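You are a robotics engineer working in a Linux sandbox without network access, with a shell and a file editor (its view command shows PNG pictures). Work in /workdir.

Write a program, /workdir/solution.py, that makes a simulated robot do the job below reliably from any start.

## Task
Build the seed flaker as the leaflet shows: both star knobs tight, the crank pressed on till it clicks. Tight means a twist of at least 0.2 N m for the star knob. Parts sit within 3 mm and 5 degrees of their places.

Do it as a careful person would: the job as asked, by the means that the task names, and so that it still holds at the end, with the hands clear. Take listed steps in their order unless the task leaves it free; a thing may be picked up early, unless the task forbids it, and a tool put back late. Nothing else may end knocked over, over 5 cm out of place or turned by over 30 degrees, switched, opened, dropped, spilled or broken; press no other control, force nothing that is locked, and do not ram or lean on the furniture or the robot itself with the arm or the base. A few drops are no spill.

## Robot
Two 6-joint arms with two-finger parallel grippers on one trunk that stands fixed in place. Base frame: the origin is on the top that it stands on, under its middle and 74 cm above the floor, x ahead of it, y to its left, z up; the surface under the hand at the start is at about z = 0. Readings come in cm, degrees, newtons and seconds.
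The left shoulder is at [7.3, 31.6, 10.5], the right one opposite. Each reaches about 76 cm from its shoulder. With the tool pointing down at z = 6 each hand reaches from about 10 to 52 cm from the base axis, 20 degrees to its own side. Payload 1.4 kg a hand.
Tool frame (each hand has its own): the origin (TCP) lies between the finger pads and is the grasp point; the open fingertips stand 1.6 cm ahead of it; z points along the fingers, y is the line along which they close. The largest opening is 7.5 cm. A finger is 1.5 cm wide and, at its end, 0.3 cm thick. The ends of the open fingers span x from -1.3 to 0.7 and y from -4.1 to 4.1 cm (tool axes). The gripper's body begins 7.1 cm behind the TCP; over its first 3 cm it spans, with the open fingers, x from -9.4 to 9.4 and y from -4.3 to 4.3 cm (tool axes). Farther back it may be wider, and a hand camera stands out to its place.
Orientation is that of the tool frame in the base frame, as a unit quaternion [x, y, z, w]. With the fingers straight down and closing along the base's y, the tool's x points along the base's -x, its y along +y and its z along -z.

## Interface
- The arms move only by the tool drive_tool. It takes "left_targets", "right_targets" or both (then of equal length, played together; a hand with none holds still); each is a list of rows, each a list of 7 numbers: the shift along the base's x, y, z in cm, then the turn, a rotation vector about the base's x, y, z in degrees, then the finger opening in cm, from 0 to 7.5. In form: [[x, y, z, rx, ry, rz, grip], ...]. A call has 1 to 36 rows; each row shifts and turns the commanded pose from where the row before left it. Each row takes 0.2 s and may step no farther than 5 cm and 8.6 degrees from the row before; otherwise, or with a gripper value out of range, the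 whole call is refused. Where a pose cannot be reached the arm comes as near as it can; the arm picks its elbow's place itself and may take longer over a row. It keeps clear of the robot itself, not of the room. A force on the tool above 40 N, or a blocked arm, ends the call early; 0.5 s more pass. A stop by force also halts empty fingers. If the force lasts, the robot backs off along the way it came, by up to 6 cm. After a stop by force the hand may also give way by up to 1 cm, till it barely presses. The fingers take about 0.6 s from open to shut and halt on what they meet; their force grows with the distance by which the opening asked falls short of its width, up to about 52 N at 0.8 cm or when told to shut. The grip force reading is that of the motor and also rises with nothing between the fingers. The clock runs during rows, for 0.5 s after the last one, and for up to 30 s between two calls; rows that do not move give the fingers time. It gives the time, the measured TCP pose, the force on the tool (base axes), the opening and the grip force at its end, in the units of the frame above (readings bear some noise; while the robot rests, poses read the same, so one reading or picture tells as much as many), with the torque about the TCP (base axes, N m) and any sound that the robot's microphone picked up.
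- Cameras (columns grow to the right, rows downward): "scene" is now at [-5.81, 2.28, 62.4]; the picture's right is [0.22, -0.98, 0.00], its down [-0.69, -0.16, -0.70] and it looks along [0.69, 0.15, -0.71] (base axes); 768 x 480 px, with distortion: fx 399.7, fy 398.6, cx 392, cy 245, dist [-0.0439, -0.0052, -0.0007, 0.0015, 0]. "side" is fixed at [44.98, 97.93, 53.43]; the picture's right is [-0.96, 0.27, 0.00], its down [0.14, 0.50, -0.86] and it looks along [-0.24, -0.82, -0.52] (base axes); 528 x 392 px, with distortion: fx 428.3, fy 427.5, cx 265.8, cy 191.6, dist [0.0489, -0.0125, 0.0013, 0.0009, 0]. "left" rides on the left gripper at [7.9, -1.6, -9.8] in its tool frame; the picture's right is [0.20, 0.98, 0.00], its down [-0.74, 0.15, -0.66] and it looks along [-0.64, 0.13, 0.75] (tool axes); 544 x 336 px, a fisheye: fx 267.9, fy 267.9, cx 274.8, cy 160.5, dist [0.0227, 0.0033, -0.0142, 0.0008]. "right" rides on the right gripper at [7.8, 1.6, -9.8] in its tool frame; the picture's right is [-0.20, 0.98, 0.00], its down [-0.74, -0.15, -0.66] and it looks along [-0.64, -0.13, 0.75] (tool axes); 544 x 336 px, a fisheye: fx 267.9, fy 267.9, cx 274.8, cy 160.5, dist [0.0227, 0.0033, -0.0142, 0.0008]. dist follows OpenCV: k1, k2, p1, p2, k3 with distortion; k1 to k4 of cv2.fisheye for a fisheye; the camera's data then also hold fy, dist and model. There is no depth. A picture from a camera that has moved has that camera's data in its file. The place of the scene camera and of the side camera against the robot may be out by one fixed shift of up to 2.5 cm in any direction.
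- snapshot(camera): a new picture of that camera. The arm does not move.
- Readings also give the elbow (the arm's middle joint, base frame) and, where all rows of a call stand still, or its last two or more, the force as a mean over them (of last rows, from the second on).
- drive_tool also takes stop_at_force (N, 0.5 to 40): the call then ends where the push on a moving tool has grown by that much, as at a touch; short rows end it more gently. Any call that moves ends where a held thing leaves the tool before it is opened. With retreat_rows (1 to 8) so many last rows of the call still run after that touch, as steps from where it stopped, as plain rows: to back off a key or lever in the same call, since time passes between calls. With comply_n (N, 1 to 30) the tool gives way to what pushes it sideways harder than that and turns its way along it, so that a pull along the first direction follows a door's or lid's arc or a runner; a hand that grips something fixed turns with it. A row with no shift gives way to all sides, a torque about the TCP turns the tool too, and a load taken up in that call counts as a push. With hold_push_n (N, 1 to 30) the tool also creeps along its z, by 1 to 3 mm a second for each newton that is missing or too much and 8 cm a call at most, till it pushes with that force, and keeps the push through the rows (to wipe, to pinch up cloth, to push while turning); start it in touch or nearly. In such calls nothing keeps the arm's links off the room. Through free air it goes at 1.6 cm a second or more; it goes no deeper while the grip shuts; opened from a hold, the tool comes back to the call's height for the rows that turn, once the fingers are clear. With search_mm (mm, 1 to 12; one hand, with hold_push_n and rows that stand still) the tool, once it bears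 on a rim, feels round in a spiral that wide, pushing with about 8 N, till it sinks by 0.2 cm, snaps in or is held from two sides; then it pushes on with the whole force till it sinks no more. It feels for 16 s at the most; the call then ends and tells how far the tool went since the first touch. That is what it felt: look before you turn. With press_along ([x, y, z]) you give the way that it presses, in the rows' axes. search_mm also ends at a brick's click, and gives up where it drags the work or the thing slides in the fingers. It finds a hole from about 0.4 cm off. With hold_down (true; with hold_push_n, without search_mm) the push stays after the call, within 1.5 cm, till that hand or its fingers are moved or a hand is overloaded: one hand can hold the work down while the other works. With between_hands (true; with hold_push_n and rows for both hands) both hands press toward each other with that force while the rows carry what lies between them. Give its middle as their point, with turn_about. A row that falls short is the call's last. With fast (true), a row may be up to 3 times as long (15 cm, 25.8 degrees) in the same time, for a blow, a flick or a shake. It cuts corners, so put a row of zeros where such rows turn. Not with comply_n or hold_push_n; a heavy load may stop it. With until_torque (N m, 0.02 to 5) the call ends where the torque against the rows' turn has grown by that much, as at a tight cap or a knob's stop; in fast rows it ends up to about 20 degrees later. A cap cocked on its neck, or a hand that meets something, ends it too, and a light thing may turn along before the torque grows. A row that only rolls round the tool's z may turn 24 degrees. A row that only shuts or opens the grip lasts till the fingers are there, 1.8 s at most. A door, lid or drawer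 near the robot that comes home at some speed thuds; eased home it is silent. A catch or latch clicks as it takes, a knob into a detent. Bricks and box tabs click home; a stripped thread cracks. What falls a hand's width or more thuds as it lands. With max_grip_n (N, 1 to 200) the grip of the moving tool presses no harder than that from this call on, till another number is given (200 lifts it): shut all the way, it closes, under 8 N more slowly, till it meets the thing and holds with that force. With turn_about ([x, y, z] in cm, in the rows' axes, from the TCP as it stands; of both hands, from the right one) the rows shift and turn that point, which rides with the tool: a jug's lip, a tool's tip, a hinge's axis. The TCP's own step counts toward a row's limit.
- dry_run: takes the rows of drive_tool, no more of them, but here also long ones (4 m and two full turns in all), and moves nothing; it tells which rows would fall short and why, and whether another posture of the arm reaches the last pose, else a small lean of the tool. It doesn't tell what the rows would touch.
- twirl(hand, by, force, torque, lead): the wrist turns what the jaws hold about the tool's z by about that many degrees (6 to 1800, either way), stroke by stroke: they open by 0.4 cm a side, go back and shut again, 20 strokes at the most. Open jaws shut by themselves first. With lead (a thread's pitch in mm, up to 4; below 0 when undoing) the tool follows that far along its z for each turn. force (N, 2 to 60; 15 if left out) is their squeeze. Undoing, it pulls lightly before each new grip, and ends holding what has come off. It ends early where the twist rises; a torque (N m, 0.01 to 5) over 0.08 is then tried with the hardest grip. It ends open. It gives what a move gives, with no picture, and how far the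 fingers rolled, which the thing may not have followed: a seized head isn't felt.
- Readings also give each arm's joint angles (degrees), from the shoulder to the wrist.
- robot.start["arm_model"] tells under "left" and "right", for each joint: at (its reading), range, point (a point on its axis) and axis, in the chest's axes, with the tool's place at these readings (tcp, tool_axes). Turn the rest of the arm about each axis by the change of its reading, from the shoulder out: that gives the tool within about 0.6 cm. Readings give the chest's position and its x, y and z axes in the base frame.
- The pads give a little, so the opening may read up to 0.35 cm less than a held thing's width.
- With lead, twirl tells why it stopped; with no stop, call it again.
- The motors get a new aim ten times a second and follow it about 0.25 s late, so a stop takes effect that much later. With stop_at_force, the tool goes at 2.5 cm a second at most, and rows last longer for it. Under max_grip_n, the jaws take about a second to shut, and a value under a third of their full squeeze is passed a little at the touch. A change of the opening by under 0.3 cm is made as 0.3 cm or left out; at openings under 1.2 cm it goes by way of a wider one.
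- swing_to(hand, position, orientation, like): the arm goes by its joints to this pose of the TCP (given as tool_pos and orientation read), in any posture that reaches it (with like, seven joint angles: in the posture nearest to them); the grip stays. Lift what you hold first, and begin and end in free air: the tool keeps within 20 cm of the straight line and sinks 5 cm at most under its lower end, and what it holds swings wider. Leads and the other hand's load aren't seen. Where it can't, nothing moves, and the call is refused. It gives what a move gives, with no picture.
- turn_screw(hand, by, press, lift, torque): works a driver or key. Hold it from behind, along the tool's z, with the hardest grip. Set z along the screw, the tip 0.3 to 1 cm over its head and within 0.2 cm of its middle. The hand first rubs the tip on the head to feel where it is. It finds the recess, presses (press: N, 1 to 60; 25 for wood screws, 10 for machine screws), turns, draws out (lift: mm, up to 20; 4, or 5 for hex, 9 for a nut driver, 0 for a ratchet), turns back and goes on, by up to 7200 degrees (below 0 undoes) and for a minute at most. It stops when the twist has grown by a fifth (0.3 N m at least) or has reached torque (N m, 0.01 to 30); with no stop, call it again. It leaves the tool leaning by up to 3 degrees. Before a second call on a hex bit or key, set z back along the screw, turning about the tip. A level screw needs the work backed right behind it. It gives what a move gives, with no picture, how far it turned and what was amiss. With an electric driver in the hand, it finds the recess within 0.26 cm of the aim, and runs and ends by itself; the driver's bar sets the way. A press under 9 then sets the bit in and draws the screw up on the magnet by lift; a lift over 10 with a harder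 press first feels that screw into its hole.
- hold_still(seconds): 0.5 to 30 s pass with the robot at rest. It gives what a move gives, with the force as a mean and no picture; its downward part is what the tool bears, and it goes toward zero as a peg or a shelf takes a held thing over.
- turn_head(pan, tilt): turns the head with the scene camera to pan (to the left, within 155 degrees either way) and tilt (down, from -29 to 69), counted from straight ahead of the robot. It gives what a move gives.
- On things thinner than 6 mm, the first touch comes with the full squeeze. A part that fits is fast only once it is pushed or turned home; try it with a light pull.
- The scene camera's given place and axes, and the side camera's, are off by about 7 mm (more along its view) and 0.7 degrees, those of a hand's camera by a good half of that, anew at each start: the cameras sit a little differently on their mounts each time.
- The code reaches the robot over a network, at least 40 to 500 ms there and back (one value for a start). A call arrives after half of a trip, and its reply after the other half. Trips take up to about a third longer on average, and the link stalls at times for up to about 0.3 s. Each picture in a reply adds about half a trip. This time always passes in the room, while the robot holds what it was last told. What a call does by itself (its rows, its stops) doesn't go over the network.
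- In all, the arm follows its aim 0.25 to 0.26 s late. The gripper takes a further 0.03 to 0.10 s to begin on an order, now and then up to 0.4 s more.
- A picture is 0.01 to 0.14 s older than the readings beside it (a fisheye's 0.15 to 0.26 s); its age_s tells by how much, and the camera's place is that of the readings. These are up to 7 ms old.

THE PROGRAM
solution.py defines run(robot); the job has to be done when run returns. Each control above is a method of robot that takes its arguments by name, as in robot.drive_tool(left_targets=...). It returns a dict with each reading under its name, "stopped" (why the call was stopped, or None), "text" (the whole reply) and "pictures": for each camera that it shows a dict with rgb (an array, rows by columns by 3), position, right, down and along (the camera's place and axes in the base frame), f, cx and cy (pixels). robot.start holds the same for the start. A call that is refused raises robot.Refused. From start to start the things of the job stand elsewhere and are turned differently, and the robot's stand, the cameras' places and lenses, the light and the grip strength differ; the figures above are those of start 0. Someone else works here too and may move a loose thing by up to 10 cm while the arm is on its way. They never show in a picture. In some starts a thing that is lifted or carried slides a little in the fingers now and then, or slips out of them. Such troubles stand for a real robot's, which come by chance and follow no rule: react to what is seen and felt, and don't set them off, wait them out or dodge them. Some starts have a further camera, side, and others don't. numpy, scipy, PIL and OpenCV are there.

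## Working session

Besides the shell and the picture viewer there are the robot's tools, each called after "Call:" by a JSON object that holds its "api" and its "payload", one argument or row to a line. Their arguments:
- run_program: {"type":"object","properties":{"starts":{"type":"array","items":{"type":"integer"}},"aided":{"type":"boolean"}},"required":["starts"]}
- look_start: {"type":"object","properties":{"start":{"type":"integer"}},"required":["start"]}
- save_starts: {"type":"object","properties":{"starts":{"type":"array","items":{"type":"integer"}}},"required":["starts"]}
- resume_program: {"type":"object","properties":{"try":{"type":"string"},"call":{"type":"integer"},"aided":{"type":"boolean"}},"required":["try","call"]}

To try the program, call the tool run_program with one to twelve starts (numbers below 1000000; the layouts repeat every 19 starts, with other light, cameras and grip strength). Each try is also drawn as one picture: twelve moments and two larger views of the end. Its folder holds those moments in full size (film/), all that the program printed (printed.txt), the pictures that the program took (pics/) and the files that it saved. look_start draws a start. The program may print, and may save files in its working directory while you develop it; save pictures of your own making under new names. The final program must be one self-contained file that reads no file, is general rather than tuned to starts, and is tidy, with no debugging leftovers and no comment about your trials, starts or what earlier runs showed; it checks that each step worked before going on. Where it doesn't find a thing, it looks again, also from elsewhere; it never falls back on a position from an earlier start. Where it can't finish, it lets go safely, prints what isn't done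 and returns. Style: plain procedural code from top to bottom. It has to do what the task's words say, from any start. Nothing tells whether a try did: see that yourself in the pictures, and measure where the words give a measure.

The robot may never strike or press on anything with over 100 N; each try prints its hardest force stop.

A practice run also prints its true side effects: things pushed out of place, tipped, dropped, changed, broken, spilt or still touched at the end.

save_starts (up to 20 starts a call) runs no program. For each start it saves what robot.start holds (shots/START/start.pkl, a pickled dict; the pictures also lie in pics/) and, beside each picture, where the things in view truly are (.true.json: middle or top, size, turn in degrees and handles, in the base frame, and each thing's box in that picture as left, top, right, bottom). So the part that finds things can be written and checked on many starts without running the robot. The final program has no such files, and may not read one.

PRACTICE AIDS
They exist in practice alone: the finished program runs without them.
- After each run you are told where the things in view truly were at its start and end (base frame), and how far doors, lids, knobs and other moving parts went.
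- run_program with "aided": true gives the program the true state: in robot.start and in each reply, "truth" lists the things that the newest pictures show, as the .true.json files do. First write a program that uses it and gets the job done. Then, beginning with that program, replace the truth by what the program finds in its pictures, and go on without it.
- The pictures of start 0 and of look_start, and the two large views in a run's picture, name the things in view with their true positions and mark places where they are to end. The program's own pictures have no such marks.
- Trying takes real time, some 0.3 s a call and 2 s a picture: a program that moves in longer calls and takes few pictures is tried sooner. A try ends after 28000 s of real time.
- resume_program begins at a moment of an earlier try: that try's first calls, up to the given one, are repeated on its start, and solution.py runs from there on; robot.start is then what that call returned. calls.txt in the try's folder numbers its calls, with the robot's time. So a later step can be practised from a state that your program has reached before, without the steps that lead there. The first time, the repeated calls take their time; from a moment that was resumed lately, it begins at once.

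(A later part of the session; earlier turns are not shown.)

```bash
cd /workdir; wc -l src/*.py; for s in 10 11 12 13 15 16; do echo "== $s"; grep -h "TROUBLE\|CHECK\|DROPS" runs/038_start$s/log.txt | cut -c1-220; done
```

```text
   102 src/10_geometry.py
   305 src/20_shapes.py
   224 src/30_state.py
   523 src/40_vision.py
   259 src/50_motion.py
   153 src/60_looking.py
   209 src/70_places.py
   357 src/80_handling.py
    59 src/85_foot.py
    79 src/86_knob.py
    44 src/87_crank.py
    73 src/90_job.py
  2387 total
== 10
0 DROPS ['side 2', 'block 1', 'panel 2', 'knob 2', 'drawer', 'lid']
22 CHECK survey
55 CHECK slide_foot
76 CHECK side 1
84 TROUBLE an arm was stopped while on its way: dropped on purpose
84 CHECK t84
119 CHECK side 2
144 CHECK short roller
166 CHECK long roller
174 TROUBLE an arm was stopped while on its way: dropped on purpose
174 CHECK t174
205 CHECK block 1
225 CHECK block 2
248 CHECK block 3
272 CHECK block 4
293 CHECK panel 1
302 TROUBLE an arm was stopped while on its way: dropped on purpose
302 CHECK t302
330 TROUBLE the panel 2 is nowhere to be seen
330 CHECK t330
357 TROUBLE SKIP panel 2 lost
357 CHECK skip panel 2
379 CHECK top
501 CHECK knob 1
508 TROUBLE an arm was stopped while on its way: dropped on purpose
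508 CHECK t508
645 CHECK knob 2
780 CHECK crank
789 TROUBLE an arm was stopped while on its way: dropped on purpose
789 CHECK t789
854 CHECK drawer
877 CHECK hopper
889 TROUBLE an arm was stopped while on its way: dropped on purpose
889 CHECK t889
926 CHECK lid
930 CHECK clear_away
== 11
0 DROPS ['side 2', 'long roller', 'panel 1', 'crank', 'lid']
67 CHECK survey
82 CHECK slide_foot
105 CHECK side 1
113 TROUBLE an arm was stopped while on its way: dropped on purpose
113 CHECK t113
146 TROUBLE the right arm can't reach
146 CHECK t146
148 TROUBLE the right arm can't reach
148 CHECK t148
150 TROUBLE the right arm can't reach
150 CHECK t150
152 TROUBLE the right arm can't reach
152 CHECK t152
154 TROUBLE the right arm can't reach
162 CHECK clear_away
== 12
0 DROPS ['short roller', 'block 1', 'top', 'knob 2', 'drawer']
23 CHECK survey
37 CHECK slide_foot
76 CHECK side 1
102 CHECK side 2
113 TROUBLE an arm was stopped while on its way: dropped on purpose
113 CHECK t113
150 CHECK short roller
172 CHECK long roller
179 TROUBLE an arm was stopped while on its way: dropped on purpose
179 CHECK t179
213 CHECK block 1
215 TROUBLE the block 2 isn't where it was
215 CHECK t215
246 CHECK block 2
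268 CHECK block 3
320 CHECK block 4
436 TROUBLE the panel 1 doesn't go in
436 CHECK t436
556 TROUBLE the panel 1 doesn't go in
556 CHECK t556
690 TROUBLE the panel 1 doesn't go in
690 CHECK t690
825 TROUBLE the panel 1 doesn't go in
825 CHECK t825
960 TROUBLE the panel 1 doesn't go in
960 CHECK t960
1094 TROUBLE the panel 1 doesn't go in
1094 TROUBLE SKIP panel 1 the panel 1 doesn't go in
1094 CHECK skip panel 1
1106 TROUBLE the panel 2 isn't where it was
1106 CHECK t1106
1126 TROUBLE the panel 2 isn't where it was
1126 CHECK t1126
1140 TROUBLE the panel 2 isn't where it was
1140 CHECK t1140
1164 TROUBLE the panel 2 has slipped out
1164 CHECK t1164
1191 TROUBLE the panel 2 isn't where it was
1191 CHECK t1191
1217 TROUBLE the panel 2 has slipped out
1217 TROUBLE SKIP panel 2 the panel 2 has slipped out
1217 CHECK skip panel 2
1231 TROUBLE the fingers didn't close well on the top
1231 CHECK t1231
1248 TROUBLE an arm was stopped while on its way: dropped on purpose
1248 CHECK t1248
1283 CHECK top
1408 CHECK knob 1
1415 TROUBLE an arm was stopped while on its way: dropped on purpose
1415 CHECK t1415
1556 CHECK knob 2
1597 CHECK crank
1608 TROUBLE an arm was stopped while on its way: dropped on purpose
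1608 CHECK t1608
1648 CHECK drawer
1670 CHECK hopper
1696 CHECK lid
1701 CHECK clear_away
== 13
0 DROPS ['long roller', 'block 4', 'top', 'knob 1', 'drawer', 'hopper']
29 CHECK survey
44 CHECK slide_foot
84 CHECK side 1
118 CHECK side 2
144 CHECK short roller
154 TROUBLE an arm was stopped while on its way: dropped on purpose
154 CHECK t154
189 CHECK long roller
191 TROUBLE the block 1 isn't where it was
191 CHECK t191
222 CHECK block 1
248 CHECK block 2
273 CHECK block 3
283 TROUBLE an arm was stopped while on its way: dropped on purpose
283 CHECK t283
375 TROUBLE the left arm can't reach
375 CHECK t375
378 TROUBLE the left arm can't reach
378 CHECK t378
380 TROUBLE the left arm can't reach
380 CHECK t380
382 TROUBLE the left arm can't reach
382 CHECK t382
384 TROUBLE the left arm can't reach
384 TROUBLE SKIP block 4 the left arm can't reach
384 CHECK skip block 4
490 TROUBLE the panel 1 doesn't go in
490 CHECK t490
614 TROUBLE the panel 1 doesn't go in
614 CHECK t614
734 TROUBLE the panel 1 doesn't go in
734 CHECK t734
842 TROUBLE the panel 1 doesn't go in
842 CHECK t842
967 TROUBLE the panel 1 doesn't go in
967 CHECK t967
1067 TROUBLE the panel 1 doesn't go in
1067 TROUBLE SKIP panel 1 the panel 1 doesn't go in
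1067 CHECK skip panel 1
1079 CHECK clear_away
== 15
0 DROPS ['side 1', 'block 2', 'panel 2', 'knob 1', 'hopper']
20 CHECK survey
53 CHECK slide_foot
62 TROUBLE an arm was stopped while on its way: dropped on purpose
62 CHECK t62
98 TROUBLE the side 1 is nowhere to be seen
98 CHECK t98
125 CHECK crash
125 TROUBLE crash  ~~~~~~~^^^^^^^^^^^^^^^^^^^^   File "/workdir/frozen/f011146.py", line 1931, in take_up     look_for(name)     ~~~~~~~~^^^^^^   File "/workdir/harness.py", line 97, in look_for     if len(fails)>=LOST: 
== 16
0 DROPS ['side 1', 'block 3', 'panel 1', 'crank', 'lid']
20 CHECK survey
36 CHECK slide_foot
43 TROUBLE an arm was stopped while on its way: dropped on purpose
43 CHECK t43
83 CHECK side 1
105 CHECK side 2
129 CHECK short roller
164 CHECK long roller
184 CHECK block 1
205 CHECK block 2
210 TROUBLE an arm was stopped while lifting the block 3: stopped in row 5 (left hand): the held thing left the tool; the commanded pose is now the measured one
210 CHECK t210
228 TROUBLE an arm was stopped while on its way: dropped on purpose
228 CHECK t228
260 CHECK block 3
315 CHECK block 4
323 TROUBLE an arm was stopped while on its way: dropped on purpose
323 CHECK t323
362 CHECK panel 1
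384 CHECK panel 2
409 CHECK top
533 CHECK knob 1
657 CHECK knob 2
665 TROUBLE an arm was stopped while on its way: dropped on purpose
665 CHECK t665
785 TROUBLE the crank doesn't click
785 CHECK t785
855 TROUBLE an arm was stopped while pressing on the crank: left hand out of reach, approached as far as the arm can
855 CHECK t855
859 TROUBLE an arm was stopped while on its way: left hand out of reach, approached as far as the arm can
859 CHECK t859
863 TROUBLE an arm was stopped while on its way: left hand out of reach, approached as far as the arm can
863 CHECK t863
867 TROUBLE an arm was stopped while on its way: left hand out of reach, approached as far as the arm can
867 TROUBLE SKIP crank an arm was stopped while on its way: left hand out of reach, approached as far as the arm can
867 CHECK skip crank
873 TROUBLE the left arm has met something on its way
873 CHECK t873
876 TROUBLE the left arm has met something on its way
876 CHECK t876
879 TROUBLE the left arm has met something on its way
```

```bash
cd /workdir; cat src/10_geometry.py src/30_state.py
```

```text
"""Build the seed flaker as its leaflet shows.

The parts are found by their colours and edges. One Kalman filter holds the poses of all parts
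together with the errors of the arms and cameras, and every picture refines it. Each part is picked,
measured in the hand, lined up over its place under both hand cameras, put in and checked.
Lengths are in cm and angles in degrees; poses are 4 x 4 matrices.
"""
from functools import cache
from itertools import islice, product
from types import SimpleNamespace

import cv2
import numpy as np
from numpy.linalg import inv, norm
from scipy.sparse.csgraph import dijkstra
from scipy.spatial import ConvexHull

HANDS = ("left", "right")
RAD = np.pi / 180
UP = np.array([0.0, 0.0, 1.0])
WORLD = SimpleNamespace()


def log(*words):
    pass


class Trouble(Exception):
    """A step did not work."""


# ---------------------------------------------------------------------------------------- geometry

def frame(shift=(0, 0, 0), turn=(0, 0, 0)):
    """The pose with that shift and that rotation vector or matrix."""
    T = np.eye(4)
    T[:3, 3] = shift
    T[:3, :3] = turn if np.ndim(turn) == 2 else cv2.Rodrigues(np.asarray(turn, float) * RAD)[0]
    return T


def at(x=0, y=0, z=0, yaw=0):
    return frame((x, y, z), (0, 0, yaw))


def turned(x=0, y=0, z=0):
    return frame(turn=(x, y, z))


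def turn_of(T):
    R = T[:3, :3]
    half = np.array([R[2, 1] - R[1, 2], R[0, 2] - R[2, 0], R[1, 0] - R[0, 1]]) / 2
    if np.trace(R) > 2.9:
        return half * (1 + half @ half / 6) / RAD
    return cv2.Rodrigues(R)[0].ravel() / RAD


def twist(six):
    return frame(six[:3], six[3:])


def twist_of(T):
    return np.concatenate([T[:3, 3], turn_of(T)])


def yaw_of(T):
    return np.arctan2(T[1, 0], T[0, 0]) / RAD


def wrapped(angle, period=360):
    return (angle + period / 2) % period - period / 2


def heading(angle):
    return np.array([np.cos(angle * RAD), np.sin(angle * RAD), 0])


def bearing(vector):
    return np.arctan2(vector[1], vector[0]) / RAD


def apply(T, points):
    return np.asarray(points) @ T[:3, :3].T + T[:3, 3]


def adjoint(T):
    """Carries a small twist in the frame T over to the frame that T is given in."""
    x, y, z = T[:3, 3] * RAD
    A = np.zeros((6, 6))
    A[:3, :3] = A[3:, 3:] = T[:3, :3]
    A[:3, 3:] = np.array([[0, -z, y], [z, 0, -x], [-y, x, 0]]) @ T[:3, :3]
    return A


def between(A, B, share):
    R = frame(turn=turn_of(B @ inv(A)) * share)[:3, :3] @ A[:3, :3]
    return frame(A[:3, 3] + (B[:3, 3] - A[:3, 3]) * share, R)


def tool_at(point, azimuth=0, tilt=0, lean=0):
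    """A tool pose that points down, tilted forward about its closing line and leant sideways."""
    return at(*point, azimuth) @ turned(x=lean) @ turned(y=180 - tilt)
# -------------------------------------------------------------------------------- what is believed
# Poses form a tree of nodes. WORLD.cover is the covariance of the small twists by which all nodes
# may be off, and of each arm's joint offsets and sag.

JOINTS = [0, 1, 3, 4, 5, 6]
PLAY = np.array([0.06, 0.06, 0.06, 0.15, 0.15, 0.15])
RESTING = np.array([0, 0, 0.03, 0.25, 0.25, 0])
LEANING = np.array([0, 0, 0.4, 8, 8, 0])
SLIDING = np.array([1, 1, 0, 0, 0, 8.0])
TRAILING = np.array([0.25, -0.5, -0.35, 0.3, 0.5, 0.3])


def add_unknowns(sigma):
    n = len(WORLD.cover)
    WORLD.cover = np.pad(WORLD.cover, (0, len(sigma)))
    WORLD.cover[n:, n:] = np.diag(np.square(sigma))
    return slice(n, n + len(sigma))


def set_node(name, parent, local, sigma=(0,) * 6, axes=None):
    """Starts a node afresh at a pose in its parent."""
    rows = WORLD.nodes[name].rows if name in WORLD.nodes else add_unknowns(np.zeros(6))
    WORLD.nodes[name] = SimpleNamespace(parent=parent, local=local, rows=rows)
    WORLD.cover[rows] = WORLD.cover[:, rows] = 0
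    loosen(name, sigma, axes)


def spread_of(name, sigma, axes=None):
    """The covariance of a move of the node by about sigma, in its own frame or in the frame axes."""
    mix = np.eye(6) if axes is None else adjoint(inv(pose(name)) @ axes)
    return mix @ np.diag(np.square(sigma)) @ mix.T


def loosen(name, sigma, axes=None):
    rows = WORLD.nodes[name].rows
    WORLD.cover[rows, rows] += spread_of(name, sigma, axes)


def pose(name):
    if name is None:
        return np.eye(4)
    node = WORLD.nodes[name]
    if name in HANDS:
        return true_tool(name, WORLD.arms[name].q)
    return pose(node.parent) @ node.local


def relative(name, other):
    return inv(pose(other)) @ pose(name)


def sensitivity(name):
    """The twist of the node in the base frame for each of the unknowns."""
    if name is None:
        return np.zeros((6, len(WORLD.cover)))
    node = WORLD.nodes[name]
    J = sensitivity(node.parent)
    J[:, node.rows] += adjoint(pose(name))
    if name in HANDS:
        arm = WORLD.arms[name]
        _, points, axes = chain(arm, arm.q + bend(arm, arm.q))
        joints = np.vstack([np.cross(points, axes).T * RAD, axes.T])
        J[:, arm.rows] += np.hstack([joints, joints[:, 1:4] * weight_on_joints(arm, arm.q)])
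    return J


def relative_sensitivity(name, other):
    return adjoint(inv(pose(name))) @ (sensitivity(name) - sensitivity(other))


def doubt(name, other):
    """The covariance of the node's pose against the other node, along its own axes."""
    A = relative_sensitivity(name, other)
    return A @ WORLD.cover @ A.T


def hand_over(name, parent):
    """Lets the node ride on another parent from now on."""
    node, step = WORLD.nodes[name], np.eye(len(WORLD.cover))
    step[node.rows] = relative_sensitivity(name, parent)
    node.local, node.parent = relative(name, parent), parent
    WORLD.cover = step @ WORLD.cover @ step.T


def learn(name, other, measured, information, pull=np.zeros(6)):
    """Takes in a measured pose of a node against another; pull is what the data still ask for there."""
    done = np.zeros(len(WORLD.cover))
    for _ in range(3):
        A = relative_sensitivity(name, other)
        spread = WORLD.cover @ A.T
        gain = spread @ inv(np.eye(6) + information @ A @ spread)
        step = gain @ (pull + information @ (twist_of(inv(relative(name, other)) @ measured) + A @ done)) - done
        done += step
        for node in WORLD.nodes.values():
            node.local = node.local @ twist(step[node.rows])
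        for arm in WORLD.arms.values():
            arm.errors = arm.errors + step[arm.rows]
        if np.abs(step).max() < 0.2:
            break
    cover = WORLD.cover - gain @ information @ spread.T
    WORLD.cover = (cover + cover.T) / 2


def chain(arm, q):
    """The tool's pose, and the points and axes of the joints, for these joint angles."""
    R, shift, points, axes = np.eye(3), np.zeros(3), np.empty((6, 3)), np.empty((6, 3))
    for i, turn in enumerate(arm.axes * (q * RAD)[:, None]):
        points[i], axes[i] = R @ arm.points[i] + shift, R @ arm.axes[i]
        R = R @ cv2.Rodrigues(turn)[0]
        shift = points[i] - R @ arm.points[i]
    return frame(shift, R) @ arm.tool, points, axes


def joints_for(arm, T):
    """The joint angles that bring the arm's model to T, or None. Links are complex: height + i reach."""
    move, side = T @ inv(arm.tool), arm.axes[4, 0]
    wrist = apply(move, arm.points[4]) - arm.points[0]
    R = at(yaw=-bearing(wrist))[:3, :3] @ move[:3, :3]
    pitch = np.arctan2(side * R[0, 1], side * R[2, 1])
    stand, upper, fore, last, _ = np.diff(arm.points, axis=0) @ (1j, 0, 1)
    span = wrist[2] + 1j * norm(wrist[:2]) - stand - last * np.exp(1j * pitch)
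    cosine = (abs(span) ** 2 - abs(upper) ** 2 - abs(fore) ** 2) / (2 * abs(upper * fore))
    if abs(cosine) > 1:
        return None
    elbow = np.arccos(cosine) - np.angle(fore / upper)
    shoulder = np.angle(span / (upper + fore * np.exp(1j * elbow)))
    return wrapped(np.array([bearing(wrist) * RAD * arm.axes[0, 2], shoulder, elbow, pitch - shoulder - elbow,
                             np.arccos(np.clip(R[1, 1], -1, 1)), np.arctan2(side * R[1, 0], -side * R[1, 2])]) / RAD)


def upright_arm(model, chest):
    """The arm's model with all joints at zero, where its axes lie along those of the base."""
    u, _, v = np.linalg.svd(np.array(model["tool_axes"], float).T)
    axes = np.array(model["axis"], float)[JOINTS] @ chest[:3, :3].T
    read = SimpleNamespace(points=apply(chest, model["point"])[JOINTS], axes=axes / norm(axes, axis=1, keepdims=True),
                           tool=chest @ frame(model["tcp"], u @ v))
    tool, points, axes = chain(read, -np.array(model["at"], float)[JOINTS])
    points[4] = points[5, 0], points[0, 1], tool[2, 3]
    points[5, 2], points[:4, 1] = tool[2, 3], points[0, 1]
    return SimpleNamespace(points=points, axes=axes.round(), tool=frame(tool[:3, 3], tool[:3, :3].round()),
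                           limits=np.array(model["range"], float)[JOINTS])


def weight_on_joints(arm, q):
    """Roughly the torque of the arm's weight (N m) about the three pitching joints."""
    T, points, axes = chain(arm, q)
    middles = np.array([(points[1] + points[2]) / 2, (points[2] + points[3]) / 2, (points[4] + T[:3, 3]) / 2])
    masses, out = np.array([1.4, 1.0, 1.6]), np.array([axes[1, 1], -axes[1, 0], 0])
    return np.array([0.098 * masses[i:] @ (middles[i:] - points[i + 1]) @ out for i in range(3)])


def bend(arm, q):
    """By how much the true joint angles differ from those that the motors read."""
    offsets = arm.errors[:6].copy()
    offsets[1:4] += arm.errors[6:] * weight_on_joints(arm, q)
    return offsets


def true_tool(hand, q):
    arm = WORLD.arms[hand]
    stand = pose(hand + " stand") @ arm.unstand
    return stand @ chain(arm, q + bend(arm, q))[0] @ WORLD.nodes[hand].local


def motors_for(hand, T):
    """The motor angles that truly bring the tool to T, or None."""
    arm = WORLD.arms[hand]
    q = joints_for(arm, inv(pose(hand + " stand") @ arm.unstand) @ T @ inv(WORLD.nodes[hand].local))
    return None if q is None else q - bend(arm, q - arm.errors[:6])


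def joint_margin(hand, q):
    limits = WORLD.arms[hand].limits
    return -99 if q is None else min((q - limits[:, 0]).min(), (limits[:, 1] - q).min())


def read_tool(reply, hand):
    x, y, z, w = np.array(reply[hand + "_orientation"], float)
    axis = np.array([x, y, z])
    return frame(reply[hand + "_tool_pos"], axis / (norm(axis) + 1e-12) * 2 * np.arctan2(norm(axis), w) / RAD)


def read_camera(picture):
    u, _, v = np.linalg.svd(np.array([picture["right"], picture["down"], picture["along"]], float).T)
    return frame(picture["position"], u @ v)


def note_tool(hand, T):
    """Takes in a new reading of the tool's pose: the farther it went, the more of its play is new."""
    arm, node = WORLD.arms[hand], WORLD.nodes[hand]
    q = joints_for(arm, T)
    kept = np.exp(-norm(q - arm.q) / 50)
    arm.q, node.local = q, twist(twist_of(node.local) * kept)
    WORLD.cover[node.rows] *= kept
    WORLD.cover[:, node.rows] *= kept
    loosen(hand, PLAY * np.sqrt(1.005 - kept ** 2))


def note(reply):
    for hand in HANDS:
        note_tool(hand, read_tool(reply, hand))
        WORLD.arms[hand].width = reply[hand + "_grip_width"]
    WORLD.reply = reply
    return reply


def begin(robot):
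    start = robot.start
    vars(WORLD).update(robot=robot, cover=np.zeros((0, 0)), nodes={}, arms={}, found=set(), seats={}, threaded={},
                       trays=[], racks=[], unknown={}, adrift=set(), dice=np.random.default_rng(1))
    chest = frame(start["chest position"], np.array(start["chest axes"], float).T)
    for hand in HANDS:
        arm = WORLD.arms[hand] = upright_arm(start["arm_model"][hand], chest)
        read = read_tool(start, hand)
        vars(arm).update(q=joints_for(arm, read), aim=read, lag=TRAILING, planned=joints_for(arm, read),
                         course=np.zeros(6), grip=7.5, holds=None, seat=at(), lens=start["pictures"][hand],
                         mount=inv(read) @ read_camera(start["pictures"][hand]),
                         errors=np.array([0, 0, 0, 0, 0, 0, 0.1, 0.2, 0.1]),
                         rows=add_unknowns([2.5] * 6 + [0.15, 0.25, 0.3]))
        arm.unstand = at(*-arm.points[0, :2])
        set_node(hand + " stand", None, inv(arm.unstand), [0.7, 0.7, 0.7, 0.5, 0.5, 0.1])
        set_node(hand, hand + " stand", at(), PLAY)
        set_node(hand + " eye", hand, arm.mount, [0.25, 0.25, 0.6, 0.3, 0.3, 0.3])
    note(start)
```

```bash
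cd /workdir; cat src/50_motion.py src/60_looking.py
```

```text
# ------------------------------------------------------------------------------------------ moving
# Goals are motor angles. The joints trail their aims by an amount that is learnt on the way, and
# they stop at the same place only when they come in the same way: that is what settle is for.

BACK_OFF = np.array([1.8, -1.8, -1.8, 1.8, 1.8, 1.8])
EASING = (1, 1, 0.5, 0.25, 0.12, 0.06, 0.025, 0, 0)
FRICTION = np.array([0.25, 0.5, 0.35, 0.35, 0.35, 0.25])
STIFFNESS = np.array([1.4, 1.4, 1.4, 0.175, 0.175, 0.175])
WEIGHTS = {"foot": 10, "side": 1.2, "long": 3.8, "short": 3.7, "block": 0.5, "panel": 0.3, "top": 0.8, "knob": 0.1,
           "crank": 0.8, "drawer": 1.2, "hopper": 1.3, "lid": 0.3}
PITCH = np.array([0, 1, 1, 1, 0, 0])
MAST = np.array([[0, 0, z, 2.5 if z else 6] for z in range(0, 60, 4)], float)


def other(hand):
    return HANDS[hand == "left"]


def must(stopped, doing):
    if stopped:
        raise Trouble(f"an arm was stopped while {doing}: {stopped}")


def rows_to(arm, aims):
    rows = []
    for aim in aims:
        step = np.concatenate([aim[:3, 3] - arm.aim[:3, 3], turn_of(aim[:3, :3] @ arm.aim[:3, :3].T)])
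        count = int(max(norm(step[:3]) / 4.9, norm(step[3:]) / 8.5)) + 1
        rows += [[float(x) for x in step / count] + [float(arm.grip)]] * count
        arm.aim = aim
    return rows


def drive(hand, aims, **options):
    """Sends the tool through these aims, a row each; tells why it stopped, or None."""
    arm = WORLD.arms[hand]
    rows = rows_to(arm, aims)
    for first in range(0, len(rows), 36):
        reply = note(WORLD.robot.drive_tool(**{hand + "_targets": rows[first:first + 36]}, **options))
        stopped = reply["stopped"] or next((key for key in reply if "out of reach" in key), None)
        if stopped:
            arm.aim, arm.planned = read_tool(reply, hand), arm.q
            WORLD.adrift |= set(HANDS) - {hand} if reply["stopped"] else {hand}
            return stopped
    return None


def yielding(arm, q, force, point):
    """By how much the soft joints give way to a force (N) on a point of the tool."""
    T, points, axes = chain(arm, q + arm.errors[:6])
    return np.cross(axes, apply(T, point) - points) @ force / 100 / STIFFNESS


def play(hand, path, push=np.zeros(3), point=UP, **options):
    """Runs through these motor angles, bearing the load and pushing with a force at a point of the tool.

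    A joint that turns against the way in which it settles is given its friction's worth more.
    """
    arm, aims, load = WORLD.arms[hand], [], load_of(hand)
    weight, middle = (WEIGHTS[kind_of(arm.holds)], apply(load[1], load[0]["middle"])) if load else (0, UP)
    for q in path:
        arm.course = np.where(np.abs(q - arm.planned) > 0.02, np.sign(q - arm.planned) + np.sign(BACK_OFF), arm.course)
        arm.planned = q
        extra = yielding(arm, q, weight * UP, middle) + yielding(arm, q, push, point) + arm.course * FRICTION
        aims.append(chain(arm, q - arm.lag + extra)[0])
    return drive(hand, aims, **options)


def set_grip(hand, width, **options):
    arm = WORLD.arms[hand]
    arm.grip = float(np.clip(width, 0, 7.5))
    drive(hand, [arm.aim], **options)
    return arm.width


def surroundings(hand, skip=(), other_at=None):
    """What that hand has to keep clear of: the parts, and the other arm as it stands or at given angles."""
    skip = set(skip) | {WORLD.arms[hand].holds}
    bodies = [(shape_of(name), pose(name), 0) for name in sorted(WORLD.found - skip)] + list(WORLD.unknown.values())
    balls = [MAST]
    for q in [WORLD.arms[other(hand)].q] if other_at is None else other_at:
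        bodies += [(shape, T, 1.0) for shape, T in gripper_bodies(true_tool(other(hand), q), WORLD.arms[other(hand)].width)]
        balls.append(link_balls(other(hand), q))
    middles = np.array([apply(T, shape["middle"]) for shape, T, _ in bodies]).reshape(-1, 3)
    return bodies, middles, np.array([shape["radius"] for shape, _, _ in bodies]), np.vstack(balls)


def room_at(points):
    """How far points are from what stands round the trays: leaflet, jars, wall, wall shelf and cloth."""
    rear = max([tray.T[0, 3] + tray.half[0] for tray in WORLD.trays], default=55)
    right = min([tray.T[1, 3] - tray.half[1] for tray in WORLD.trays], default=-25)
    x, y, z = (points - (rear, right, 0)).T
    return np.min([1 + 0.45 * z - x, 7 - x, y + 26, np.maximum(x + 42, 50 - z), np.maximum(y + 6, z - 6)], axis=0)


def clearances(hand, q, around, width=None, load=None):
    """The room that the arm and its load (shape, pose in the tool) have: to the floor, the room, the robot, each body."""
    bodies, middles, radii, balls = around
    tool, links = true_tool(hand, q), link_balls(hand, q)
    own = gripper_bodies(tool, WORLD.arms[hand].width if width is None else width)
    own += [(load[0], tool @ load[1])] if load else []
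    fixed = [((links[5:, 2] - links[5:, 3]).min(), (room_at(links[5:, :3]) - links[5:, 3]).min(),
              (norm(links[:, None, :3] - balls[:, :3], axis=2) - links[:, 3:] - balls[:, 3]).min() + 1.5)]
    rooms, near = np.full(len(bodies), FAR), np.vstack([balls, links[:4]])
    for i in np.nonzero((norm(links[5:, None, :3] - middles, axis=2) - links[5:, 3:] - radii).min(0) < FAR)[0]:
        shape, T, _ = bodies[i]
        rooms[i] = min(FAR, (distance_to(shape, apply(inv(T), links[5:, :3])) - links[5:, 3]).min() + 1)
    for shape, T in own:
        points = apply(T, shape["points"])
        fixed.append(((points[:, 2] - floor_under(points) * (3 if load else 1)).min(), room_at(points).min(),
                      (distance_to(shape, apply(inv(T), near[:, :3])) - near[:, 3]).min() + 1))
        for i in np.nonzero(distance_to(shape, apply(inv(T), middles)) - radii < rooms)[0]:
            rooms[i] = min(rooms[i], gap(shape, T, *bodies[i][:2]) - bodies[i][2])
    return np.r_[np.minimum(np.min(fixed, axis=0), FAR), rooms]


def clearance(*arguments, **options):
    return clearances(*arguments, **options).min()


def load_of(hand):
    name = WORLD.arms[hand].holds
    return name and (shape_of(name), relative(name, hand))


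def sweep(hand, a, b):
    """About how far any point of the hand or its load goes from a to b."""
    arm = WORLD.arms[hand]
    A, B = chain(arm, a)[0], chain(arm, b)[0]
    return norm(A[:3, 3] - B[:3, 3]) + 0.2 * norm(turn_of(inv(A) @ B)) + 0.03 * norm(a - b)


def route(hand, goal, around):
    """Motor angles to go through on a clear way to goal, and how much room that way leaves.

    The way is found on a road map whose roads are checked as needed.
    """
    start, load, dice = WORLD.arms[hand].q, load_of(hand), WORLD.dice
    stops, checked = [start, goal], set()
    rooms = [clearances(hand, q, around, load=load) for q in stops]

    def passable(i, j, need):
        length, done = sweep(hand, stops[i], stops[j]) + 1e-6, min(max(rooms[i].min() - 0.5, 0.7), 3)
        while done < length:
            room = clearances(hand, stops[i] + (stops[j] - stops[i]) * done / length, around, load=load)
            ease_off = 0.12 * (need - 1) * np.array([[done], [length - done]]) - 0.3 / need
            if (room < np.minimum(need, (np.array([rooms[i], rooms[j]]) + ease_off).min(0))).any():
                return False
            done += max(0.8, room.min())
        return True

    for extra, need in ((0, 3), (24, 3), (60, 3), (60, 2.4), (60, 1.9), (90, 1.4), (150, 1.0)):
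        for i in range(extra):
            end = i % 4 // 2
            if i % 2:
                q = start + (goal - start) * np.clip(dice.uniform(-0.5, 1.5), 0, 1)
                q = q + dice.uniform(0.2, 1.3) * dice.normal((0, -14, -14, 5, 0, 0), (12, 12, 14, 14, 6, 12))
            else:
                x, y, up, back = dice.uniform((-14, -14, 0, 0), (14, 14, 10, 8)) * ((i % 3 > 0,) * 2 + (1, i % 5 < 2))
                q = motors_for(hand, at(x, y, up) @ true_tool(hand, stops[end]) @ at(z=-back))
            room = clearances(hand, q, around, load=load) if joint_margin(hand, q) > 2 else np.full(1, -9)
            if (room > (need if i % 2 else np.minimum(need, rooms[end] - 0.1))).all():
                stops.append(q)
                rooms.append(room)
        costs = norm((np.array(stops)[:, None] - np.array(stops)) * (1, 1, 1, 0.7, 0.7, 0.5), axis=2) + 5
        distant = costs > np.sort(costs)[:, min(14, len(stops) - 1), None]
        costs[2:, 2:][(distant & distant.T)[2:, 2:]] = 0
        while True:
            before, way = dijkstra(costs, indices=1, return_predecessors=True)[1], [0]
            if before[0] < 0:
                break
            while way[-1] != 1:
                way.append(before[way[-1]])
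            roads = sorted((sorted(road, key=lambda i: rooms[i].min()) for road in zip(way, way[1:])),
                           key=lambda road: rooms[road[0]].min())
            for road in map(tuple, roads):
                if road not in checked and not passable(*road, need):
                    costs[road] = costs[road[::-1]] = 0
                    break
                checked.add(road)
            else:
                return [stops[i] for i in way], need
    raise Trouble(f"the {hand} arm finds no clear way")


def paced(hand, stops, room):
    """Rows along the stops that start and end gently, and go the slower the less room there is."""
    arm, path, pace = WORLD.arms[hand], [], np.array([3.5, 7.8]) * room / 3
    for a, b in zip(stops, stops[1:]):
        poses = [chain(arm, a + (b - a) * s)[0] for s in np.linspace(0, 1, 5)]
        steps = np.array([twist_of(inv(A) @ B) for A, B in zip(poses, poses[1:])])
        count = int(4 * (norm(steps.reshape(-1, 2, 3), axis=2) / pace).max()) + 1
        shares = np.r_[0.4, np.arange(count) + 1, count + 0.6, count + 0.8] / (count + 0.8)
        path += [a + (b - a) * s for s in shares]
    return path


def travel(hand, goal, skip=(), exact=False):
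    """Goes to these motor angles by a clear way; exact settles there."""
    end = goal + BACK_OFF if exact else goal
    if WORLD.arms[other(hand)].holds is None and (clearance(hand, end, surroundings(hand, WORLD.found), load=load_of(hand))
                                                  < clearance(hand, end, surroundings(hand, WORLD.found, []), load=load_of(hand)) - 1):
        park(other(hand))
    path = paced(hand, *route(hand, end, surroundings(hand, skip)))
    if exact:
        settle(hand, goal, path)
    else:
        must(play(hand, path + [goal] * (1 + 2 * (hand in WORLD.adrift))), "on its way")
        check_arrival(hand, goal)


def check_arrival(hand, goal):
    """After a call was cut short the robot's own aim is unsure; the next rest in free air tells it again."""
    arm = WORLD.arms[hand]
    if sweep(hand, arm.q, goal) > 4:
        raise Trouble(f"the {hand} arm has met something on its way")
    if hand in WORLD.adrift:
        WORLD.adrift.remove(hand)
        there, meant = chain(arm, arm.q)[0], chain(arm, goal)[0]
        arm.aim = frame((arm.aim + there - meant)[:3, 3], (there @ inv(meant) @ arm.aim)[:3, :3])
        return False
    return True


def settle(hand, goal, lead_in=(), moving=np.ones(6), back=BACK_OFF):
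    """Comes to rest at these motor angles, always from the same side, and learns how far the joints trail."""
    arm = WORLD.arms[hand]
    goal = np.where(moving, goal, arm.planned)
    must(play(hand, list(lead_in) + [goal + back * moving * share for share in EASING[bool(len(lead_in)):]]), "on its way")
    miss = (arm.q - goal) * moving * (not lead_in or check_arrival(hand, goal))
    arm.lag = np.clip(arm.lag + miss - np.clip(miss * 0.55, -0.13, 0.13), TRAILING - 1.3, TRAILING + 1.3)


def reach(hand, tool):
    """The motor angles for a tool pose, or for one close to it at the joints' limits."""
    q, limits = motors_for(hand, tool), WORLD.arms[hand].limits
    if joint_margin(hand, q) < -6:
        raise Trouble(f"the {hand} arm can't reach")
    return np.clip(q, limits[:, 0] + 0.5, limits[:, 1] - 0.5)


def straight(hand, A, B, step=1.0):
    """Motor angles along the straight line from one tool pose to another."""
    change = twist_of(inv(A) @ B)
    count = int(max(norm(change[:3]) / step, norm(change[3:]) / 4)) + 1
    return [reach(hand, between(A, B, (i + 1) / count)) for i in range(count)]


def shift(hand, by, step=1.0, **options):
    """Moves the tool straight by so much; tells why it stopped, or None."""
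    path = straight(hand, pose(hand), frame(by) @ pose(hand), step)
    return play(hand, path + path[-1:], **options)


def park(hand):
    """Swings the arm to its own side, out of the cameras' way."""
    azimuth, out, height = (112, 42, 17) if hand == "left" else (-20, 22, 20)
    place = WORLD.arms[hand].points[0] * (1, 1, 0) + heading(azimuth) * out + height * UP
    travel(hand, motors_for(hand, tool_at(place, azimuth, 25)))
# ----------------------------------------------------------------------------------------- looking

def viewpoint(hand, targets, around, aside=(), distances=(20, 34), covers=None, tries=120):
    """Motor angles from which the hand's camera sees most of each group of target points.

    Views that differ from those out of the places in aside are preferred.
    """
    arm = WORLD.arms[hand]
    lens = arm.lens
    middle, mount = np.mean([points.mean(0) for points in targets], axis=0), relative(hand + " eye", hand)
    bodies, balls = covers or (part_screens(), NOTHING[1])
    views = []
    for i in range(tries * 6):
        turn, down, pitch, roll = WORLD.dice.uniform((-85, 12, -22, -20), (85, 70, 3, 20))
        camera = at(*middle, bearing(middle - arm.points[0]) + turn) @ turned(y=90 + down) @ turned(z=90 + roll)
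        camera = camera @ at(z=-WORLD.dice.uniform(*distances)) @ turned(x=pitch) @ turned(y=WORLD.dice.uniform(-18, 18))
        q = arm.q if i == 0 else motors_for(hand, camera @ inv(mount))
        if joint_margin(hand, q) < 3:
            continue
        tool = true_tool(hand, q)
        camera = tool @ mount
        fingers = [(shape, T, 0.3) for shape, T in gripper_bodies(tool, 7.5)[:2]]
        shares = [(in_view(lens, to_pixels(lens, apply(inv(camera), points)) * 1.1 - (27, 14))
                   & unhidden(points, camera[:3, 3], (bodies + fingers, balls))).mean() for points in targets]
        ray = (middle - camera[:3, 3]) / norm(middle - camera[:3, 3])
        novelty = min([norm(np.cross(ray, middle - place)) / norm(middle - place) for place in aside], default=1)
        merit = np.prod(np.add(shares, 0.02)) ** (1 / len(shares)) * (0.25 + novelty) / np.sqrt(norm(middle - camera[:3, 3]))
        views += [(merit * (1.25 if i == 0 else 1), q)] * bool(np.sort(shares)[-2:].min() > 0.1)
        if len(views) >= tries:
            break
    for _, q in sorted(views, key=lambda view: -view[0]):
        if clearance(hand, q, around, 7.5) > 2.5:
            return q
    return None


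def go_and_look(hand, targets, aside=(), distances=(20, 34)):
    """A picture of the target points from a good place, or None if there is none."""
    q = viewpoint(hand, targets, surroundings(hand), aside, distances)
    if q is None:
        return None
    WORLD.arms[hand].grip = 7.5
    travel(hand, q)
    return take(hand)


def area_points(middle, half):
    return corners(*(np.linspace(m + 2 - h, m + h - 2, 7) for m, h in zip(middle, half)), (1, 4))


def blind_box(middle, half, height):
    """A body that keeps the arms out of a box in which parts may stand unseen."""
    shape = new_shape()
    add_solid(shape, corners(*((-h, h) for h in half), (0, height)), None)
    return finished(shape), at(*middle), 0


def bench():
    """The middle and the half sides of the area that the trays span, with a strip in front of them."""
    low = np.min([tray.T[:2, 3] - tray.half for tray in WORLD.trays], axis=0) - (7, 1)
    high = np.max([tray.T[:2, 3] + tray.half for tray in WORLD.trays], axis=0) + 1
    return (low + high) / 2, (high - low) / 2


def tray_places():
    return np.vstack([apply(tray.T, grid((0, 0), tray.half - 1.5)) for tray in WORLD.trays])


def survey():
    """Finds the trays and all parts, and learns the errors of the arms and of their cameras on the way."""
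    for hand in HANDS:
        park(hand)
    WORLD.found = set()
    for pan, tilt in ((20, 54), (28, 48), (10, 50)):
        note(WORLD.robot.turn_head(pan=pan, tilt=tilt))
        scene = take("scene")
        WORLD.trays = find_trays(scene)
        if len(WORLD.trays) == 2 and search([scene], "foot", grid(*bench())):
            break
    else:
        raise Trouble("the foot and the two trays are not in sight")
    for name in PARTS[1:]:
        if kind_of(name) not in ("side", "long", "short", "panel", "crank"):
            search([scene], name, tray_places())
    WORLD.unknown = {hand: blind_box(tray.T[:2, 3], tray.half, 14.5) for hand, tray in zip(HANDS, WORLD.trays)}
    pictures, votes = [], {name: 0 for name in PARTS}
    for hand, tray in zip(HANDS, WORLD.trays):
        foot, places = apply(pose("foot"), SHAPES["foot"]["edges"][::8, :3]) + 0.1 * UP, []
        for targets in ([[foot]] if hand == "left" else []) + [[area_points(tray.T[:2, 3], tray.half)]] * 3:
            picture = go_and_look(hand, targets, places, (26, 42))
            if picture is not None:
                track_fingers(picture)
                for name, seen in track_all(picture, WORLD.found).items():
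                    votes[name] += {True: 1, False: -1, None: 0}[seen]
                places.append(pose(picture.eye)[:3, 3])
                pictures.append(keep(picture, len(pictures)))
        if hand == "left":
            park(hand)
    WORLD.trays = find_trays(scene) or WORLD.trays
    WORLD.found -= {name for name in PARTS if votes[name] <= 0}
    for name in PARTS:
        if name not in WORLD.found:
            log("search", name, search(pictures + [scene], name, grid(*bench()) if name == "foot" else tray_places()))
    if "foot" not in WORLD.found:
        raise Trouble("the foot is not in sight")
    vote = sum(label_side(picture) for picture in pictures + [scene])
    log("label", vote, votes)
    if vote < 0:
        set_node("foot", None, pose("foot") @ turned(z=180), RESTING + SLIDING * 0.2)
    for name in PARTS:
        if name not in WORLD.found:
            look_for(name)
    WORLD.unknown = {}
    WORLD.racks = [middle_of(name) for name in WORLD.found if kind_of(name) in ("side", "panel", "long", "short", "top")]


def look_for(name):
    """Searches for a part with the hands' cameras: first round where it was last, then all over the top."""
    shape, (middle, half) = shape_of(name), bench()
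    areas = [(middle_of(name)[:2], (12, 12))] if name in WORLD.nodes else []
    areas += [(middle + half * (0, share), half * (1, 0.4)) for share in (-0.66, 0.66, 0)]
    riders = set(WORLD.seats) - {name} if name == "foot" else set()
    before = pose(name) if name in WORLD.nodes else at()

    def look(targets, distances):
        hand = min(HANDS, key=lambda hand: norm(WORLD.arms[hand].points[0] - targets.mean(0)) + 99 * bool(WORLD.arms[hand].holds))
        picture = go_and_look(hand, [targets], [pose(picture.eye)[:3, 3] for picture in pictures], distances)
        if picture is not None:
            track_all(picture, WORLD.found - riders - {name})
            pictures.append(keep(picture, len(pictures)))

    def shows(places, leans):
        WORLD.found -= riders
        merits = (search(pictures, name, places, True, lean) for lean in leans)
        merit = next(filter(None, merits), 0)
        WORLD.found |= riders
        log("look for", name, places.mean(0), merit, merit and twist_of(pose(name)))
        return merit

    for middle, half in areas:
        pictures = []
        for leans in ([], [RESTING], [RESTING, LEANING]):
            WORLD.unknown["search"] = blind_box(middle, half, shape["points"][:, 2].max() + 3)
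            look(area_points(middle, half), (22, 40))
            del WORLD.unknown["search"]
            if shows(grid(middle, half), leans):
                for _ in range(2):
                    look(apply(pose(name), shape["points"][::3]), 2 * shape["radius"] + np.array([13, 21]))
                if shows(grid(middle_of(name)[:2], (2.5, 2.5)), [RESTING, LEANING]):
                    if name == "foot" and abs(yaw_of(inv(before) @ pose(name))) > 90:
                        set_resting(name, pose(name) @ turned(z=180), RESTING + SLIDING * 0.2)
                    return
    raise Trouble(f"the {name} is nowhere to be seen")
```

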